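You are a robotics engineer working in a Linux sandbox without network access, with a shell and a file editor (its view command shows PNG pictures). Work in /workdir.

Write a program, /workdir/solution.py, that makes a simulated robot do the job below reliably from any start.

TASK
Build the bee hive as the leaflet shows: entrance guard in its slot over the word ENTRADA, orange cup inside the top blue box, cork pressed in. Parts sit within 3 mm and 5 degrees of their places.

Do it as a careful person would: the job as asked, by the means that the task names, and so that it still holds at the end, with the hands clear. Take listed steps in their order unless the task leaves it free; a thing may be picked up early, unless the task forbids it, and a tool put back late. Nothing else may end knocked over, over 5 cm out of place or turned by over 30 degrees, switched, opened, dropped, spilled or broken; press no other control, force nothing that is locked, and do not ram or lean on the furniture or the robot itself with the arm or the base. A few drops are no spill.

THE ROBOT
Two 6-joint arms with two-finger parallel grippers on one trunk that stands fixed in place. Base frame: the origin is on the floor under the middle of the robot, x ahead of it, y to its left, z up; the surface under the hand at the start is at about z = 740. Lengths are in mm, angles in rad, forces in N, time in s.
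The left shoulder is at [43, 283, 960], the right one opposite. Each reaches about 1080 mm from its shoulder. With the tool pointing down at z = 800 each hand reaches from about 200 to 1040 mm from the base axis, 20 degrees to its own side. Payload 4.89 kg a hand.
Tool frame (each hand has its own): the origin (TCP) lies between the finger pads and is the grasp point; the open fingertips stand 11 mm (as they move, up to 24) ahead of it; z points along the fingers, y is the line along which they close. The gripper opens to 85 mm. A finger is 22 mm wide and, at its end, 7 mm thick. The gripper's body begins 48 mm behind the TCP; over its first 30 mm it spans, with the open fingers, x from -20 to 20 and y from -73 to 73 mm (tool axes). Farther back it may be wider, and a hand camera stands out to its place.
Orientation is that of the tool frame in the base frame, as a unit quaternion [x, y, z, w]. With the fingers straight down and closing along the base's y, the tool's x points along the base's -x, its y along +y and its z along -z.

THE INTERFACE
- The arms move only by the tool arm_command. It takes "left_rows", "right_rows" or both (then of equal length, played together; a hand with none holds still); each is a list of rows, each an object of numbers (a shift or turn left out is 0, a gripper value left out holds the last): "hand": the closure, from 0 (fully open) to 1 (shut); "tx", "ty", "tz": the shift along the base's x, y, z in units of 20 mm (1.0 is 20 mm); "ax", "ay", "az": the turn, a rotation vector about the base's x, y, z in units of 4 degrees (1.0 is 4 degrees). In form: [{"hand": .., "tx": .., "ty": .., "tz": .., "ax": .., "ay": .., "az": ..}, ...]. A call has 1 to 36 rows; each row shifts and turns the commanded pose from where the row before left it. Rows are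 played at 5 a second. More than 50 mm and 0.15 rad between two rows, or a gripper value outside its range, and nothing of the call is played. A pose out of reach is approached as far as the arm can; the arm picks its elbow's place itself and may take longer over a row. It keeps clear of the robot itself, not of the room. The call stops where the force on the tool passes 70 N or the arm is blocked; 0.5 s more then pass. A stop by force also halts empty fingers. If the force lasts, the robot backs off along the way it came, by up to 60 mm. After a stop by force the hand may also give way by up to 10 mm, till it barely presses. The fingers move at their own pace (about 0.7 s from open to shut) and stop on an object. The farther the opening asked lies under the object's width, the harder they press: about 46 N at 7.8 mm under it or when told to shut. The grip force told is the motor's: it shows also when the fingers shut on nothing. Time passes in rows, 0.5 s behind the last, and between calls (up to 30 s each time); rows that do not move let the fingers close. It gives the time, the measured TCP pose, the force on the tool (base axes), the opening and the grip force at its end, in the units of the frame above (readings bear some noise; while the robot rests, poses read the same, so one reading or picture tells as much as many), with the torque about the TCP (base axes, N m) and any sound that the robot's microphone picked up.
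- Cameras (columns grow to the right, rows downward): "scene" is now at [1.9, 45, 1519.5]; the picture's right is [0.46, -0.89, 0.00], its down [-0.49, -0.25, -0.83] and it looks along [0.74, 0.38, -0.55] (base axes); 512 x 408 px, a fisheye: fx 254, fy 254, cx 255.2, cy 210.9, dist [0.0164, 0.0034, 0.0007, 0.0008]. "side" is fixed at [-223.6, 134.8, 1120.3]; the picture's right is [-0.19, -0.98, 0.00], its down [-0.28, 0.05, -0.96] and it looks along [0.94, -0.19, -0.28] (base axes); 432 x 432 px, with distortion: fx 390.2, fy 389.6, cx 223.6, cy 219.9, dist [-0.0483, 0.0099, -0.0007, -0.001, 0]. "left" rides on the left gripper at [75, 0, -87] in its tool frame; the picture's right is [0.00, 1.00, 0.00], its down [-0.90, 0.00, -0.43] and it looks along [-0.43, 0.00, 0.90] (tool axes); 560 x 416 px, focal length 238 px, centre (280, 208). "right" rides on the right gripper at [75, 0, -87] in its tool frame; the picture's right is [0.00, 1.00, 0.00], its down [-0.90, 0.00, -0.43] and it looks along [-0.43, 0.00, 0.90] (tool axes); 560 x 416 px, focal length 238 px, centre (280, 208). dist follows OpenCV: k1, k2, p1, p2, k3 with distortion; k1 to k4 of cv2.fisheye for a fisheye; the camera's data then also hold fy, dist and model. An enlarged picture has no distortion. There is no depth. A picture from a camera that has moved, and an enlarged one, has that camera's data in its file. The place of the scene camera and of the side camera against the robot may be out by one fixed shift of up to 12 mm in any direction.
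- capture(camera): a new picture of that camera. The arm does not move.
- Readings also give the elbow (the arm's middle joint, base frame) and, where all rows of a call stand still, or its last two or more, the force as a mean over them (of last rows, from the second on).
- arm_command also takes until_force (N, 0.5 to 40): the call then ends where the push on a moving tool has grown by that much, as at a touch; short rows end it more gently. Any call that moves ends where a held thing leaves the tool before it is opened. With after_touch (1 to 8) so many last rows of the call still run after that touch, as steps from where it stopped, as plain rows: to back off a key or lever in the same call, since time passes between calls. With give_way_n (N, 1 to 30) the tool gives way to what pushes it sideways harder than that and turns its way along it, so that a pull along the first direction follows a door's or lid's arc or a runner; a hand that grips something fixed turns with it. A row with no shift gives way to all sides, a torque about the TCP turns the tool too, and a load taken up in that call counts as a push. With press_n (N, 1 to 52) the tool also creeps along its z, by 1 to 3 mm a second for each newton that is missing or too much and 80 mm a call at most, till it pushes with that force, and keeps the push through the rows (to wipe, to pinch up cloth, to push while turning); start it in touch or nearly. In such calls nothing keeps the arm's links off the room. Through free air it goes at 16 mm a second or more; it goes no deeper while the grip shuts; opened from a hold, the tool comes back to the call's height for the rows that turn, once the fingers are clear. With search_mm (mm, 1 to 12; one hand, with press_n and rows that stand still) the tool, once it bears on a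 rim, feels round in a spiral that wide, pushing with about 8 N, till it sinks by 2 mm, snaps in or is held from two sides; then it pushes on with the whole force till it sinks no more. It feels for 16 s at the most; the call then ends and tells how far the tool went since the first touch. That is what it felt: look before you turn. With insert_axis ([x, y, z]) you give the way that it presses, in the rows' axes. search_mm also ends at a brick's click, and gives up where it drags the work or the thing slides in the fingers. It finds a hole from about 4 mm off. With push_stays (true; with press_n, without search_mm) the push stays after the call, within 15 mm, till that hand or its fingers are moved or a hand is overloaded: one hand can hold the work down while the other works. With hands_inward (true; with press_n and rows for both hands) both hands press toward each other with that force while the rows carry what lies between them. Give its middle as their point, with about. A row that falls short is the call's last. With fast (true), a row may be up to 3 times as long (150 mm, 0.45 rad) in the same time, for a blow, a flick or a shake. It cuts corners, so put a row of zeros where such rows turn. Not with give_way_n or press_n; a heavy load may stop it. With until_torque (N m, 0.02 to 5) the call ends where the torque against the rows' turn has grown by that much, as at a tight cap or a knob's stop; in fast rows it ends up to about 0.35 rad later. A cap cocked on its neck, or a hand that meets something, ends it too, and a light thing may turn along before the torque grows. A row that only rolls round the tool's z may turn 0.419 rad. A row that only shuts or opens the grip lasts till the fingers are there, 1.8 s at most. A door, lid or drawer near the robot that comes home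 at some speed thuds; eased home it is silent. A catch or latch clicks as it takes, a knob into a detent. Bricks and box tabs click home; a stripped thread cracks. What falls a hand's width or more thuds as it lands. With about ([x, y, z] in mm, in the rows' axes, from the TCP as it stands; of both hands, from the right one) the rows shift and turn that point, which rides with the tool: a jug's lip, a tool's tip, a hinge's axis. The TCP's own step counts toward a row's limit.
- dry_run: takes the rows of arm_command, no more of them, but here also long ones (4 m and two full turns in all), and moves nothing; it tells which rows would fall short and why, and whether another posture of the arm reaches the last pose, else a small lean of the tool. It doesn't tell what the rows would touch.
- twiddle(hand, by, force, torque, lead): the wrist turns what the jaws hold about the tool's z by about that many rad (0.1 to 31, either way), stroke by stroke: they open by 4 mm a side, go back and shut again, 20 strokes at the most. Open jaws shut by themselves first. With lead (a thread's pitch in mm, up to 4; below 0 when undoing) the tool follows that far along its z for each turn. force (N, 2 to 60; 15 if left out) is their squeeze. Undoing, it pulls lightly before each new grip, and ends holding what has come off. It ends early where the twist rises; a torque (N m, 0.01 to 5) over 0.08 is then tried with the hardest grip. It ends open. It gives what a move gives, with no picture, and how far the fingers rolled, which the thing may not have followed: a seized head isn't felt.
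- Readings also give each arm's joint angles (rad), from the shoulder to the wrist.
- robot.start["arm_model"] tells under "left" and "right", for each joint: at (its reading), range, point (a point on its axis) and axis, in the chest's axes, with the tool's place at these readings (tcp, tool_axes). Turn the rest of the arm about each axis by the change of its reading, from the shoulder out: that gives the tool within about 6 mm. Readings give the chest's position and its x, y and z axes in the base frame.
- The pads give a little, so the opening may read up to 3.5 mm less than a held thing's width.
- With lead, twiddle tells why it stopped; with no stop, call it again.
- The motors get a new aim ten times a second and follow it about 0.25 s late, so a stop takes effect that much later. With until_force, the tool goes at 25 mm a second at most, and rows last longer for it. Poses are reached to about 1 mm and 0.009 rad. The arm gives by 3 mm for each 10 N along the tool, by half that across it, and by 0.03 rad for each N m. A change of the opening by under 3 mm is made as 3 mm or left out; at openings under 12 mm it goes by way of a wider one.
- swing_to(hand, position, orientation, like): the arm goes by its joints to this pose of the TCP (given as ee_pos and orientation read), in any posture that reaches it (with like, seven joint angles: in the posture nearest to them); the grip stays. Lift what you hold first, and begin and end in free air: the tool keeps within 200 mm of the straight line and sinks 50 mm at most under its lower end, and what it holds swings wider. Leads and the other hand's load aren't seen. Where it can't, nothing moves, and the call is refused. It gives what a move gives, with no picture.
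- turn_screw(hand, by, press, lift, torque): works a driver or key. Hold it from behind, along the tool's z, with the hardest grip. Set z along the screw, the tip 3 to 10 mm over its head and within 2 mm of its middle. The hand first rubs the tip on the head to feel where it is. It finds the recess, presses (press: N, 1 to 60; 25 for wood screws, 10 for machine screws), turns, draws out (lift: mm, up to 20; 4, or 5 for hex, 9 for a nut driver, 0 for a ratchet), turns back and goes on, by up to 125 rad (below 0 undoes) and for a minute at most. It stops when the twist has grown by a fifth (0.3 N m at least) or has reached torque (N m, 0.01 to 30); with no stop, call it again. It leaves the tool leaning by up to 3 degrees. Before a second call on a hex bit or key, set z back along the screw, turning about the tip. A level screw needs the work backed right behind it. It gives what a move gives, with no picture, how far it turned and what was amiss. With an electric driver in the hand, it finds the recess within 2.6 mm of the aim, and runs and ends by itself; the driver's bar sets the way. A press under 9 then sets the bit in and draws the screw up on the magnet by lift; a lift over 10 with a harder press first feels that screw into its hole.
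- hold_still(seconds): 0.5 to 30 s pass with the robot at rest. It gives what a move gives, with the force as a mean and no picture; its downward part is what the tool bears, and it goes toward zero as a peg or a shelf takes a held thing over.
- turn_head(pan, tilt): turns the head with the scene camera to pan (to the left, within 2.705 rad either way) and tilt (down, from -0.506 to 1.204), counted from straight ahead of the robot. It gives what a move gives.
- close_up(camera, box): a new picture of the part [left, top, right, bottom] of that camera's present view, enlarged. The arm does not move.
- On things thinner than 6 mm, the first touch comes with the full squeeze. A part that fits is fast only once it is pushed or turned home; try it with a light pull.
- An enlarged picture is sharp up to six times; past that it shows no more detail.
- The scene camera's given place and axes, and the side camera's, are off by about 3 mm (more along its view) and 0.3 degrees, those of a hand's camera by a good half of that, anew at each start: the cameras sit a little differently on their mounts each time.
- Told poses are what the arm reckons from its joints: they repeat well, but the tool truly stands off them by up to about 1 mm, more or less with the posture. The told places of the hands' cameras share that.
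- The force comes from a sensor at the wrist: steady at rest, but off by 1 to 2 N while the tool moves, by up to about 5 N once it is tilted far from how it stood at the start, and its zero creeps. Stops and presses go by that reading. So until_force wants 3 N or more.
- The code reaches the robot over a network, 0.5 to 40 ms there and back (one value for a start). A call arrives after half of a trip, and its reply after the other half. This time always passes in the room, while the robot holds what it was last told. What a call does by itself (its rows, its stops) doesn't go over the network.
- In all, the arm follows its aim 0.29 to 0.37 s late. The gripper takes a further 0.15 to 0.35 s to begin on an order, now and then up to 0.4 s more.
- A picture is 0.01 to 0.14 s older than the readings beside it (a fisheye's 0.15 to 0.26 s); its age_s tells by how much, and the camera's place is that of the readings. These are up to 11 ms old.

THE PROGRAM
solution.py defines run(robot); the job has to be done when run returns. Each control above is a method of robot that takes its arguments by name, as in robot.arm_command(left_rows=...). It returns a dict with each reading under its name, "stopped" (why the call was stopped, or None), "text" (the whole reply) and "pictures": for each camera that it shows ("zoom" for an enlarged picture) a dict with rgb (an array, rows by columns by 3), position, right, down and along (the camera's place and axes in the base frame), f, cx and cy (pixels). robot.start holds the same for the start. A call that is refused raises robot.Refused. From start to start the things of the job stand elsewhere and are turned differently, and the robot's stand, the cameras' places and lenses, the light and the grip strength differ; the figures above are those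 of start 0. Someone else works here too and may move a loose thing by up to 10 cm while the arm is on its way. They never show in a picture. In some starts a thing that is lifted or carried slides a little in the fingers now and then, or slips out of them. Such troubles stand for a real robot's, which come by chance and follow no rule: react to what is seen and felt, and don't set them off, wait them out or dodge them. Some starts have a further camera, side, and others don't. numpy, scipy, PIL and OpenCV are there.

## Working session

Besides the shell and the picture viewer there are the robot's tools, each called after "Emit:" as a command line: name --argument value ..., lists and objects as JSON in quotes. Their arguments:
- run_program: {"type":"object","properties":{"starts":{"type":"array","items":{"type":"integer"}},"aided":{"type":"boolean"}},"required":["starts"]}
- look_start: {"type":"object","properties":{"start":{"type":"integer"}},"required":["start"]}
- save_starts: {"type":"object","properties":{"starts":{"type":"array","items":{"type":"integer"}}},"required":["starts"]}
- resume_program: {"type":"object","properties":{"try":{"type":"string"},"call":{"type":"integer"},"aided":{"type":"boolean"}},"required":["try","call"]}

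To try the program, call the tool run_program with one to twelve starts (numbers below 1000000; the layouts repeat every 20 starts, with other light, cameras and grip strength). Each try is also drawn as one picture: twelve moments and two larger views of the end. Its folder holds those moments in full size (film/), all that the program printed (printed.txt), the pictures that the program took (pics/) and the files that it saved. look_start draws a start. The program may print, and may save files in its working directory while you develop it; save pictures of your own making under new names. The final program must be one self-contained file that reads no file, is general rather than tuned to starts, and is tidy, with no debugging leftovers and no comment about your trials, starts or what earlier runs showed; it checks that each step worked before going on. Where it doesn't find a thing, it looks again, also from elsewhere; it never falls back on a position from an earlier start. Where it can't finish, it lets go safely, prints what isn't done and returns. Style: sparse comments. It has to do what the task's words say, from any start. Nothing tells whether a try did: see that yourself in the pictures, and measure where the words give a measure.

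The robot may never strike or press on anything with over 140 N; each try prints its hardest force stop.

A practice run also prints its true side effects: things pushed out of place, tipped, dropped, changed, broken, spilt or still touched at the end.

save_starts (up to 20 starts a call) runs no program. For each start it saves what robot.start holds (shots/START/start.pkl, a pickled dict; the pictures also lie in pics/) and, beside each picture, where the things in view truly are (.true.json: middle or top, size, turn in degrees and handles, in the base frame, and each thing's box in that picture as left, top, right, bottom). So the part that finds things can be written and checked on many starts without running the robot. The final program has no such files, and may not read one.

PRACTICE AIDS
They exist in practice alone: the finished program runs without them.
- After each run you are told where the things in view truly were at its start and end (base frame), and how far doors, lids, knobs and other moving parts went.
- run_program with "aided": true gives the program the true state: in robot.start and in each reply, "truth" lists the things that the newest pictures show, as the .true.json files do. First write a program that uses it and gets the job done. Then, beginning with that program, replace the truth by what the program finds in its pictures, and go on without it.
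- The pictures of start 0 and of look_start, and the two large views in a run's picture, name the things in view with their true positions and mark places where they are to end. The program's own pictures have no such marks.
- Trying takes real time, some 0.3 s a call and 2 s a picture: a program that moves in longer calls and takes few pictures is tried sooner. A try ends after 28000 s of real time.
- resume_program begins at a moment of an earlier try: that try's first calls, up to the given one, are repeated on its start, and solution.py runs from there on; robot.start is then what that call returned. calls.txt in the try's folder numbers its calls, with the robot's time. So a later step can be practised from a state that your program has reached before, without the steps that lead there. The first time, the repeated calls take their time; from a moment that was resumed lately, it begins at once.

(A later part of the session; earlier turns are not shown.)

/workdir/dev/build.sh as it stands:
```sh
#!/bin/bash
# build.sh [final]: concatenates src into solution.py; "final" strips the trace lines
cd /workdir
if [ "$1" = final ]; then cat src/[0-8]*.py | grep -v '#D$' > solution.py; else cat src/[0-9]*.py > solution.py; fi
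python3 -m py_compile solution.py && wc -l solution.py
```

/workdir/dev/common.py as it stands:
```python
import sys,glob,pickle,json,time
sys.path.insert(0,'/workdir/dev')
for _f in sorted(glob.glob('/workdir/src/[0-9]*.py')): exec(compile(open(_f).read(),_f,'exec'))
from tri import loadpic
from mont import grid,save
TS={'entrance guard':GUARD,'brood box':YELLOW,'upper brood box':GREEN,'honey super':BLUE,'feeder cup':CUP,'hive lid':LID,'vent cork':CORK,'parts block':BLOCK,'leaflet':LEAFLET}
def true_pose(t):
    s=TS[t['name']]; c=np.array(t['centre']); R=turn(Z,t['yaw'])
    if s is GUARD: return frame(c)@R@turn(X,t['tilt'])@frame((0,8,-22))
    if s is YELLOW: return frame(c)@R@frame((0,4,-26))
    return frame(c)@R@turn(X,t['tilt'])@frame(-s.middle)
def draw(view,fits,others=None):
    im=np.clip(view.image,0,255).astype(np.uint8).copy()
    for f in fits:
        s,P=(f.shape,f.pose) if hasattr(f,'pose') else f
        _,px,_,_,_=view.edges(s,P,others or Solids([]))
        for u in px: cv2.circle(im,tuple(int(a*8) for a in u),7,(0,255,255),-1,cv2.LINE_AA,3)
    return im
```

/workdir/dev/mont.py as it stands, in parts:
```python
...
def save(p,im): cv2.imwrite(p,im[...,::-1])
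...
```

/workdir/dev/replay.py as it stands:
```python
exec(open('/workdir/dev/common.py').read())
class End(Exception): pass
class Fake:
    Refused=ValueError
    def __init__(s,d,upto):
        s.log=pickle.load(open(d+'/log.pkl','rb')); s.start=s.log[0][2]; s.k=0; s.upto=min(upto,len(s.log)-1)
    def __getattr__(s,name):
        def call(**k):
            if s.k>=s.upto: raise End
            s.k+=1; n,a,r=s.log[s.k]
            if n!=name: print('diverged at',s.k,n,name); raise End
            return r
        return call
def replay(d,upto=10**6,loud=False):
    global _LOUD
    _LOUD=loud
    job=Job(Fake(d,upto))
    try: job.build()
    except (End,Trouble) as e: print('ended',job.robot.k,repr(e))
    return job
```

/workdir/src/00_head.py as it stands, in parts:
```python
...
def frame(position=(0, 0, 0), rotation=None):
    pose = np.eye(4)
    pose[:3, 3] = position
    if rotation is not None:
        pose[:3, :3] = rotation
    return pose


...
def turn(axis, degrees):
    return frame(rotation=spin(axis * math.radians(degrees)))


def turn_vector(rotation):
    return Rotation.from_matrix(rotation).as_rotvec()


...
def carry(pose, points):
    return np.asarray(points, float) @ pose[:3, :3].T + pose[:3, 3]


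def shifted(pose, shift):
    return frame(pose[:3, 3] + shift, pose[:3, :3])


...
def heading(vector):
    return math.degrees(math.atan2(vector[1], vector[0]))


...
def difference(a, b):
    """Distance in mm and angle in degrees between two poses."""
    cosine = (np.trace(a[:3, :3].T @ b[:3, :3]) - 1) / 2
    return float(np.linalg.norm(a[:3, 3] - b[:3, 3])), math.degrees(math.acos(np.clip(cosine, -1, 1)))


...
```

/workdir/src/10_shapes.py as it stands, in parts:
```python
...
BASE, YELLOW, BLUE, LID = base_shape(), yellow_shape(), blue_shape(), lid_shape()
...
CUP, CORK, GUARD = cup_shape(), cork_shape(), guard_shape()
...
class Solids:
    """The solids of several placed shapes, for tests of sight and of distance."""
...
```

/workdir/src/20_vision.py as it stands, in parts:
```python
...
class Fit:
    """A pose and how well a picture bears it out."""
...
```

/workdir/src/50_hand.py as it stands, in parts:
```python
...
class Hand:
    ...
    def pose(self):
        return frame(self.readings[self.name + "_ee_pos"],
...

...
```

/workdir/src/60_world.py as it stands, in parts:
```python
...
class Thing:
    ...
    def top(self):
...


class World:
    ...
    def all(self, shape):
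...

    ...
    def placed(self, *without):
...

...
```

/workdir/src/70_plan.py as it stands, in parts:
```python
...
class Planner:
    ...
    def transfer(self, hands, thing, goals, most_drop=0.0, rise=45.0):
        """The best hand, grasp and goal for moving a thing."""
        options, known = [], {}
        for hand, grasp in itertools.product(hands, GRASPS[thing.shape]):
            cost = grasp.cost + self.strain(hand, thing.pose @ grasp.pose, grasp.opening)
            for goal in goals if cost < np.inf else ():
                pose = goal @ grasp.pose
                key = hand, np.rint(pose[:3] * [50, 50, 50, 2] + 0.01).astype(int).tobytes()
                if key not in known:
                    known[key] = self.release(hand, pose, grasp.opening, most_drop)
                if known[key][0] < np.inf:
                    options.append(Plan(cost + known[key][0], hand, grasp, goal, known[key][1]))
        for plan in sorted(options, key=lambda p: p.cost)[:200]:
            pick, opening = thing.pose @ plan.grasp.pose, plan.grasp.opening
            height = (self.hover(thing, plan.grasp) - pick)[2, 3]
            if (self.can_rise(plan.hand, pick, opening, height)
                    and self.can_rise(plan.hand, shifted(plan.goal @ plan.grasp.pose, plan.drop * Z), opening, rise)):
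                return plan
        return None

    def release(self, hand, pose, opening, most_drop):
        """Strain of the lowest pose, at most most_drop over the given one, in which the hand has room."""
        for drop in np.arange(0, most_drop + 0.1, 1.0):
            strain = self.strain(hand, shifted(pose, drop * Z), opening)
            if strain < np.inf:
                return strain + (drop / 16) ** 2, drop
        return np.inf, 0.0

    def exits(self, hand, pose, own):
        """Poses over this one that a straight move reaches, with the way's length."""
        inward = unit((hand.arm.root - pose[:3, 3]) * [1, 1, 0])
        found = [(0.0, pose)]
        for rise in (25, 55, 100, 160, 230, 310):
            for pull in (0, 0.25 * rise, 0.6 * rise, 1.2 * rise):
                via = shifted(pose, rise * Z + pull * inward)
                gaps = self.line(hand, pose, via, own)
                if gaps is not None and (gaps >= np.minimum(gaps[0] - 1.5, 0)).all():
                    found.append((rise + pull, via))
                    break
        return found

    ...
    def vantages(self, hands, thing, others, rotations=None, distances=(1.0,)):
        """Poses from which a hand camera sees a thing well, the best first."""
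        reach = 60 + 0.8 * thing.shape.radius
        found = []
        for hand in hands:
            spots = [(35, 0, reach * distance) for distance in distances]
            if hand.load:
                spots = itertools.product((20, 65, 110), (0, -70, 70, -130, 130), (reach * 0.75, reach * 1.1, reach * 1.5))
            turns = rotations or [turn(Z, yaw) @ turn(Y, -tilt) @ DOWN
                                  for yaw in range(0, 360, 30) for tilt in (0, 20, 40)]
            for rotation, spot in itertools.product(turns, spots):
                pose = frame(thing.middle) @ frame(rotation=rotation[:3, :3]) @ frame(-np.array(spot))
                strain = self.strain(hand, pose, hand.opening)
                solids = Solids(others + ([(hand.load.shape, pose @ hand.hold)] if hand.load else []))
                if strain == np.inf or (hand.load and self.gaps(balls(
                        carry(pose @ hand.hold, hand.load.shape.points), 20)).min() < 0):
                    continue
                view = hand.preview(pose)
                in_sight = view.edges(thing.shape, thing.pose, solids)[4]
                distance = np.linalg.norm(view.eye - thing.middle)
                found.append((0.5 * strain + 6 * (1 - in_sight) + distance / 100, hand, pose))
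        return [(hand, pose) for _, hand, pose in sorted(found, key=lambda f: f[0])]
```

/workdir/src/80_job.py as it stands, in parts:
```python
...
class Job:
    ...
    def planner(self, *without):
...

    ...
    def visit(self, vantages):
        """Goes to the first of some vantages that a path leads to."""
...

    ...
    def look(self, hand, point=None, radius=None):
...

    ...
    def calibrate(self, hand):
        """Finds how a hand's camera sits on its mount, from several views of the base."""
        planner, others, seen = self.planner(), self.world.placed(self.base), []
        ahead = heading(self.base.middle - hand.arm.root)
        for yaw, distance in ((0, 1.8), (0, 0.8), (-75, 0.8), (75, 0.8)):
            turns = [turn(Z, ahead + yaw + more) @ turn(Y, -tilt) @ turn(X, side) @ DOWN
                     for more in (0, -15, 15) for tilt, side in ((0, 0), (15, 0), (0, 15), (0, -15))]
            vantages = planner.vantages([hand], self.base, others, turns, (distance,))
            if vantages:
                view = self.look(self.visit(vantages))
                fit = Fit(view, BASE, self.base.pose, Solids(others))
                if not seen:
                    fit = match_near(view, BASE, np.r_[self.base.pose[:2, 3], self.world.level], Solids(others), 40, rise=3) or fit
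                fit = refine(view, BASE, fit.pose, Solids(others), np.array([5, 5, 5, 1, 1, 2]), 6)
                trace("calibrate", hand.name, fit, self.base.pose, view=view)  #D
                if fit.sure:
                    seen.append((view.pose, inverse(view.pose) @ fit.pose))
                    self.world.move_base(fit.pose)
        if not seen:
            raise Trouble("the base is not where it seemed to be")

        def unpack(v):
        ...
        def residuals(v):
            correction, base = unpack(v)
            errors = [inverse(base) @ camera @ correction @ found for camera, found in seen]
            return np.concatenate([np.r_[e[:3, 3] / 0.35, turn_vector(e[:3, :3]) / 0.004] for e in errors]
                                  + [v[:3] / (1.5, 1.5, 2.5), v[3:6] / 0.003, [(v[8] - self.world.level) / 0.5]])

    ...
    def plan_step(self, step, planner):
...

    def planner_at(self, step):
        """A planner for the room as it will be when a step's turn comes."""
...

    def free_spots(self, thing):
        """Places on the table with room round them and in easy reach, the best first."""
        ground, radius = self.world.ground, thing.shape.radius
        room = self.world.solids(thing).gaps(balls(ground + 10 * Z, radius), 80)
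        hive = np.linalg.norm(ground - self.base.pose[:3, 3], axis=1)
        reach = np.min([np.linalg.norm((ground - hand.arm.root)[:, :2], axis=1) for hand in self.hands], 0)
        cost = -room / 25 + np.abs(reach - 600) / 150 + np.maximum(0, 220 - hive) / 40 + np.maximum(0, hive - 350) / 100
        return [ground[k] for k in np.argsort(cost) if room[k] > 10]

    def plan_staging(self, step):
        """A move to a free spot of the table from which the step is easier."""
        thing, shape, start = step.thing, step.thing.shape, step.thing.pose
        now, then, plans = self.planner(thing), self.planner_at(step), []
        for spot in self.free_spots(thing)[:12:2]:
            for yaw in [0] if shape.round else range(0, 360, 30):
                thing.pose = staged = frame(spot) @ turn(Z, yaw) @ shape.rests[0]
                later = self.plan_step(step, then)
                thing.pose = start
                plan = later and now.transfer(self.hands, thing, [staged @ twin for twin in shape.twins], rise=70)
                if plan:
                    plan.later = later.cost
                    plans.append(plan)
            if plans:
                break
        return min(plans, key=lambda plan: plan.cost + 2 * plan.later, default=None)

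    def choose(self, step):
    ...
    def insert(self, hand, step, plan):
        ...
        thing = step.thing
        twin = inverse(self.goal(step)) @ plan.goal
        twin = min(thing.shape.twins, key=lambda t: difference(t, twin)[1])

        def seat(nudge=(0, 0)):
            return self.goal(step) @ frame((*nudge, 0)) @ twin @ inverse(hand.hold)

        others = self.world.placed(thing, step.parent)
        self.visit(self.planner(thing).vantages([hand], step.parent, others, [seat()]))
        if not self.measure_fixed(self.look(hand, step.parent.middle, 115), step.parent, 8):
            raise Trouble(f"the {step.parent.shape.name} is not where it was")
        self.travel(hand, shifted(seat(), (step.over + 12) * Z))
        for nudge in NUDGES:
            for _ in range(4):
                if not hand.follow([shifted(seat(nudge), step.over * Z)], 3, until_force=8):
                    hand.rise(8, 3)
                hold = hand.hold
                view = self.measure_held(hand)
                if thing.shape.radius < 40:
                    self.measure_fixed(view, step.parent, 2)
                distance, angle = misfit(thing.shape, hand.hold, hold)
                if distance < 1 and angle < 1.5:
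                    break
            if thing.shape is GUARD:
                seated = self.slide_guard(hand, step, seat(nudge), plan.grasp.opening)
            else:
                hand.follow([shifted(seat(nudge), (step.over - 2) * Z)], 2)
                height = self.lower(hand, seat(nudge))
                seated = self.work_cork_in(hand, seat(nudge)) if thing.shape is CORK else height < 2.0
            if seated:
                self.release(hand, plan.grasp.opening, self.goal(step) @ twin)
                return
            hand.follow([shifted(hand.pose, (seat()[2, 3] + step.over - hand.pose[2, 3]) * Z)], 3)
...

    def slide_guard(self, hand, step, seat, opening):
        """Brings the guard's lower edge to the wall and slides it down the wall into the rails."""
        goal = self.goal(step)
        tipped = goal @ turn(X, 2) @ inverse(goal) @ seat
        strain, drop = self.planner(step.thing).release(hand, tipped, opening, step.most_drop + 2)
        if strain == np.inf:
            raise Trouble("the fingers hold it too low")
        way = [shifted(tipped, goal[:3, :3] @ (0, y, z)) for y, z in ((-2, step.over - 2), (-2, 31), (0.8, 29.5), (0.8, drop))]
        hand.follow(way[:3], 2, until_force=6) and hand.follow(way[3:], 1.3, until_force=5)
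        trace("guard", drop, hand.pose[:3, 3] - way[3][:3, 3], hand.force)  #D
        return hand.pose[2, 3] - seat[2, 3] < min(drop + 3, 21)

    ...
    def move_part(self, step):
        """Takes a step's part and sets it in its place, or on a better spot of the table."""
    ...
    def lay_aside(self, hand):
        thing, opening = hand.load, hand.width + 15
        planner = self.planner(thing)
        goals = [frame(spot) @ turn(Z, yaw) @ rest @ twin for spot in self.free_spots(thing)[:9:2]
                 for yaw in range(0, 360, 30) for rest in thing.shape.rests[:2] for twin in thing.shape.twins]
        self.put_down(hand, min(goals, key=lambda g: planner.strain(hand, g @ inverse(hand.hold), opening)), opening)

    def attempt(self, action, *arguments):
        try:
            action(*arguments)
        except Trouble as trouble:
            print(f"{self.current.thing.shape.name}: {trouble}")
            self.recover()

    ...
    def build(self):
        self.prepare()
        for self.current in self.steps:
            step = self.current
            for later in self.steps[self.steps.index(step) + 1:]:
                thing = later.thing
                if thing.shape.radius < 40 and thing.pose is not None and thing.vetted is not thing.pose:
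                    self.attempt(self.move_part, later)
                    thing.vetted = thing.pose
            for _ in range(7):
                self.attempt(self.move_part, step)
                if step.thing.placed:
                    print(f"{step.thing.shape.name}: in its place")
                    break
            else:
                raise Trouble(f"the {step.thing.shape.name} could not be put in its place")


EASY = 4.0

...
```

View /workdir/view/a.png

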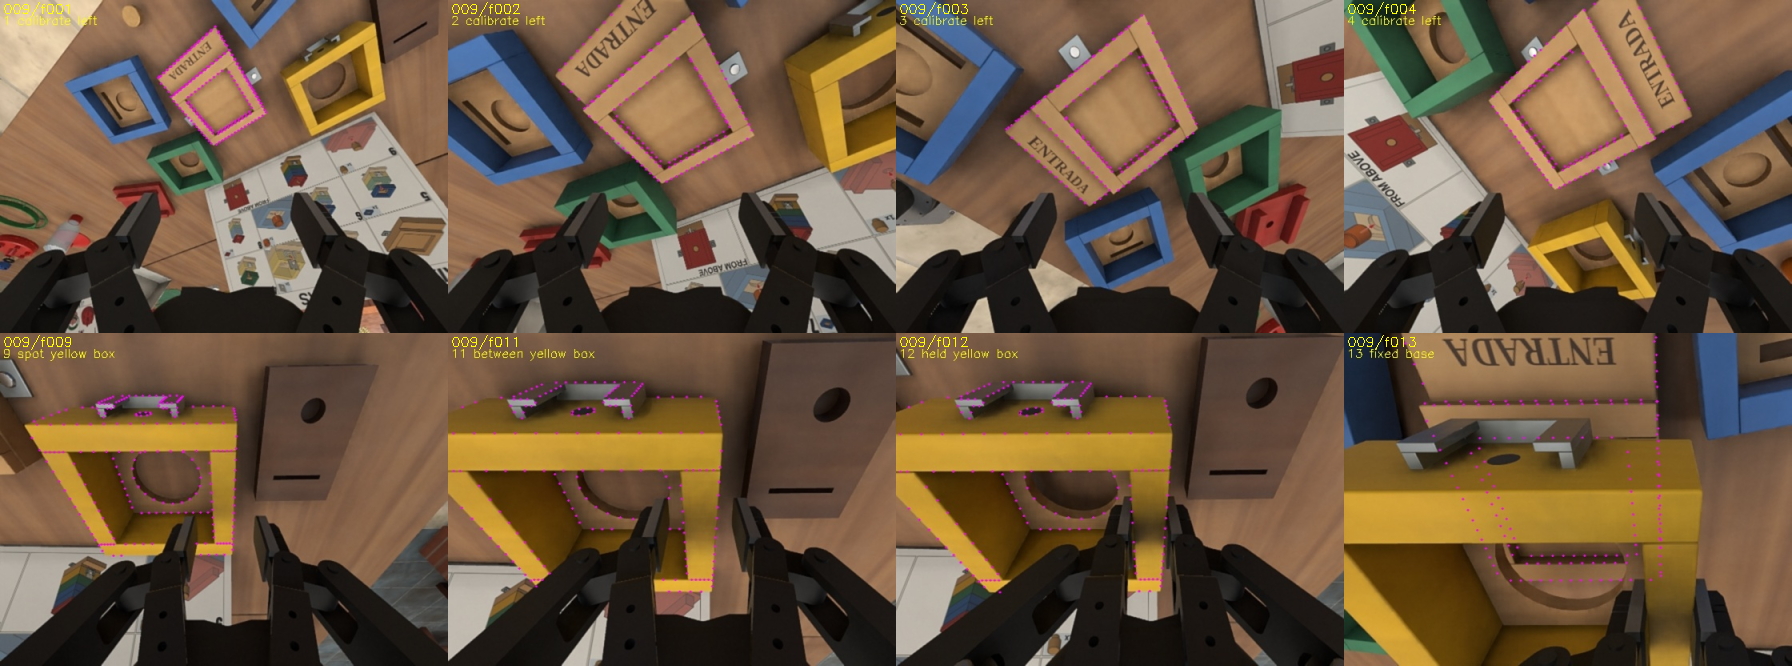

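```bash
cd /workdir && cat > dev/top.py <<'E'
def topview(job,extra=(),s=0.55):
    im=np.full((int(1100*s),int(1500*s),3),40,np.uint8)
    px=lambda p:(int((750-p[1])*s),int((1250-p[0])*s))
    for g in job.world.ground: cv2.circle(im,px(g),2,(90,160,90),-1)
    for sh,P in job.world.posts: cv2.circle(im,px(P[:3,3]),int(26*s),(255,80,80),1)
    for sh,P in job.world.placed():
        for p in carry(P,sh.points): cv2.circle(im,px(p),0,(255,255,255),-1)
    for p in extra: cv2.circle(im,px(p),4,(255,255,0),1)
    for h in job.hands: cv2.circle(im,px(h.arm.root+[120,0,0]),5,(0,255,255),1)
    return im
E
cat > /tmp/a.py <<'E'
exec(open('/workdir/dev/replay.py').read()); exec(open('dev/top.py').read())
job=replay('runs/009_start24',25)
st=job.steps[1]; sp=job.free_spots(st.thing)
save('view/a.png',topview(job,sp[:12]))
then=job.planner_at(st); now=job.planner(st.thing); th=st.thing; P0=th.pose
for yaw in range(0,360,30):
    th.pose=S=frame(sp[0])@turn(Z,yaw)@GUARD.rests[0]; l=job.plan_step(st,then); th.pose=P0
    p=now.transfer(job.hands,th,[S],rise=70); print(yaw,l and (l.hand.name,round(l.cost,1)),p and (p.hand.name,round(p.cost,1)))
E
python3 /tmp/a.py
```

```text
yellow box: no way to take it
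ended 25 End()
0 ('right', np.float64(4.3)) None
30 ('right', np.float64(4.5)) None
60 ('right', np.float64(6.1)) None
90 ('right', np.float64(6.1)) None
120 ('right', np.float64(4.4)) None
150 ('right', np.float64(4.1)) None
180 ('right', np.float64(4.0)) None
210 ('right', np.float64(3.9)) None
240 ('right', np.float64(3.9)) None
270 ('right', np.float64(4.0)) None
300 ('right', np.float64(4.1)) None
330 ('right', np.float64(4.2)) None
```

View /workdir/view/a.png

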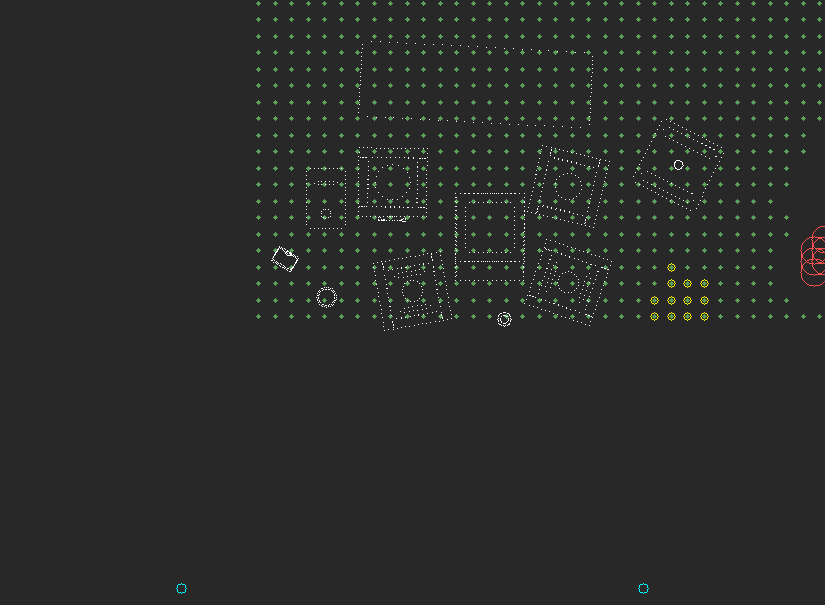

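```bash
cd /workdir && cat > dev/ed.py <<'E'
def sub(f,*pairs):
    f='/workdir/src/'+f; s=open(f).read()
    for a,b in zip(pairs[::2],pairs[1::2]):
        assert s.count(a)==1,(s.count(a),a)
        s=s.replace(a,b)
    open(f,'w').write(s)
def swap(f,start,end,new):
    f='/workdir/src/'+f; s=open(f).read(); a=s.index(start); b=s.index(end,a+1) if end else len(s)
    open(f,'w').write(s[:a]+new+s[b:])
E
python3 - <<'E'
exec(open('/workdir/dev/ed.py').read())
sub('80_job.py','''        return [ground[k] for k in np.argsort(cost) if room[k] > 10]
''','''        spots = []
        for k in np.argsort(cost):
            if room[k] > 12 and hive[k] < 520 and all(np.linalg.norm(ground[k] - spot) > 75 for spot in spots):
                spots.append(ground[k])
        return spots[:20]
''',
'''        for spot in self.free_spots(thing)[:12:2]:
''','''        for count, spot in enumerate(self.free_spots(thing)):
''',
'''                thing.pose = staged = frame(spot) @ turn(Z, yaw) @ shape.rests[0]
                later = self.plan_step(step, then)
                thing.pose = start
                plan = later and now.transfer(self.hands, thing, [staged @ twin for twin in shape.twins], rise=70)
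                if plan:
                    plan.later = later.cost
                    plans.append(plan)
            if plans:
                break
''','''                staged = frame(spot) @ turn(Z, yaw) @ shape.rests[0]
                plan = now.transfer(self.hands, thing, [staged @ twin for twin in shape.twins], rise=70)
                thing.pose = staged
                later = plan and self.plan_step(step, then)
                thing.pose = start
                if later:
                    plan.later = later.cost
                    plans.append(plan)
            if any(plan.later < 1.5 + 0.3 * count for plan in plans):
                break
''',
"self.free_spots(thing)[:9:2]","self.free_spots(thing)[:8]",
"np.array([5, 5, 5, 1, 1, 2]), 6)","np.array([5, 5, 5, 0.05, 0.05, 2]), 6)",
'''                view = self.look(self.visit(vantages))
                fit = Fit(view, BASE, self.base.pose, Solids(others))
                if not seen:
''','''                self.visit(vantages)
                view = self.look(hand, self.base.middle, 125) if seen else self.look(hand)
                fit = Fit(view, BASE, frame(self.base.pose[:3, 3]) @ turn(Z, heading(self.base.pose[:3, 0])), Solids(others))
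                if not seen:
''',
"turn_vector(e[:3, :3]) / 0.004]","turn_vector(e[:3, :3]) / (0.01, 0.01, 0.003)]",
'''        self.visit(self.planner(thing).vantages([hand], step.parent, others, [seat()]))
''','''        turns = [seat() @ turn(X, a) @ turn(Y, b) for a, b in itertools.product((0, -18, 18), repeat=2)]
        self.visit(self.planner(thing).vantages([hand], step.parent, others, turns))
''',
"self.planner(step.thing).release(hand, tipped, opening, step.most_drop + 2)","self.planner(step.thing).release(hand, tipped, grasp, step.most_drop + 2)",
"def slide_guard(self, hand, step, seat, opening):","def slide_guard(self, hand, step, seat, grasp):",
"self.slide_guard(hand, step, seat(nudge), plan.grasp.opening)","self.slide_guard(hand, step, seat(nudge), plan.grasp)",
"EASY = 4.0","EASY = 3.5",
'''print(f"{self.current.thing.shape.name}: {trouble}")''','''print(f"{step.thing.shape.name}: {trouble}")''',
'''    def attempt(self, action, *arguments):
        try:
            action(*arguments)''','''    def attempt(self, step):
        try:
            self.move_part(step)''',
"self.attempt(self.move_part, later)","self.attempt(later)","self.attempt(self.move_part, step)","self.attempt(step)")
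sub('70_plan.py',"self.release(hand, pose, grasp.opening, most_drop)","self.release(hand, pose, grasp, most_drop)")
swap('70_plan.py','    def release','    def exits','''    def release(self, hand, pose, grasp, most_drop):
        """The lowest height over a pose, up to most_drop, at which the hand has room, with its strain."""
        if not most_drop:
            return self.strain(hand, pose, grasp.opening), 0.0
        strain = self.strain(hand, shifted(pose, (most_drop + 4) * Z), grasp.opening)
        for drop in np.arange(0, most_drop + 0.1) if strain < np.inf else ():
            if all(self.strain(hand, shifted(pose, drop * Z), w) < np.inf for w in (grasp.width, grasp.opening)):
                return strain + (drop / 16) ** 2, drop
        return np.inf, 0.0

''')
sub('70_plan.py',"found.append((0.5 * strain + 6 * (1 - in_sight) + distance / 100, hand, pose))",
"turned = difference(pose, rotations[0])[1] if rotations else 0\n                found.append((0.5 * strain + 6 * (1 - in_sight) + distance / 100 + turned / 30, hand, pose))")
E
dev/build.sh
```

```text
1784 solution.py
```

Emit:
run_program --starts '[24]'

```text
start 24: the program ran to its end; ended at 517 s after 360 calls; force stops 0; side effects: none; picture: runs/010_start24/film.png
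truly, at the start (base frame, mm): entrance guard middle [781.0, 224.0, 753.0], turned 58.0 degrees; brood box middle [912.0, 35.0, 766.0], turned -91.0 degrees; upper brood box middle [907.0, -283.0, 766.0], turned 167.0 degrees; honey super middle [717.0, -1.0, 761.0], turned 10.0 degrees; honey super middle [734.0, -284.0, 761.0], turned -109.0 degrees; feeder cup middle [705.0, 152.0, 753.0], turned 66.0 degrees; hive lid middle [946.0, -482.0, 760.0], turned -26.0 degrees; vent cork middle [661.0, -167.0, 754.0], turned -6.0 degrees; parts block middle [885.0, 155.0, 748.0], turned -90.0 degrees
truly, at the end (base frame, mm): entrance guard middle [674.0, 274.0, 753.0], turned 0.0 degrees; brood box middle [830.0, -141.0, 791.0], turned -90.0 degrees; upper brood box middle [907.0, -283.0, 766.0], turned 167.0 degrees; honey super middle [717.0, -1.0, 761.0], turned 10.0 degrees; honey super middle [734.0, -284.0, 761.0], turned -109.0 degrees; feeder cup middle [705.0, 152.0, 753.0], turned 66.0 degrees; hive lid middle [946.0, -482.0, 760.0], turned -26.0 degrees; vent cork middle [661.0, -167.0, 754.0], turned -6.0 degrees
yellow box: in its place
guard: it could not be taken
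guard: it could not be taken
guard: it could not be taken
guard: it could not be taken
guard: it could not be taken
guard: it could not be taken
guard: it could not be taken
Stopped: the guard could not be put in its place
Not done: guard, green box, blue box, blue box, cup, lid, cork
```

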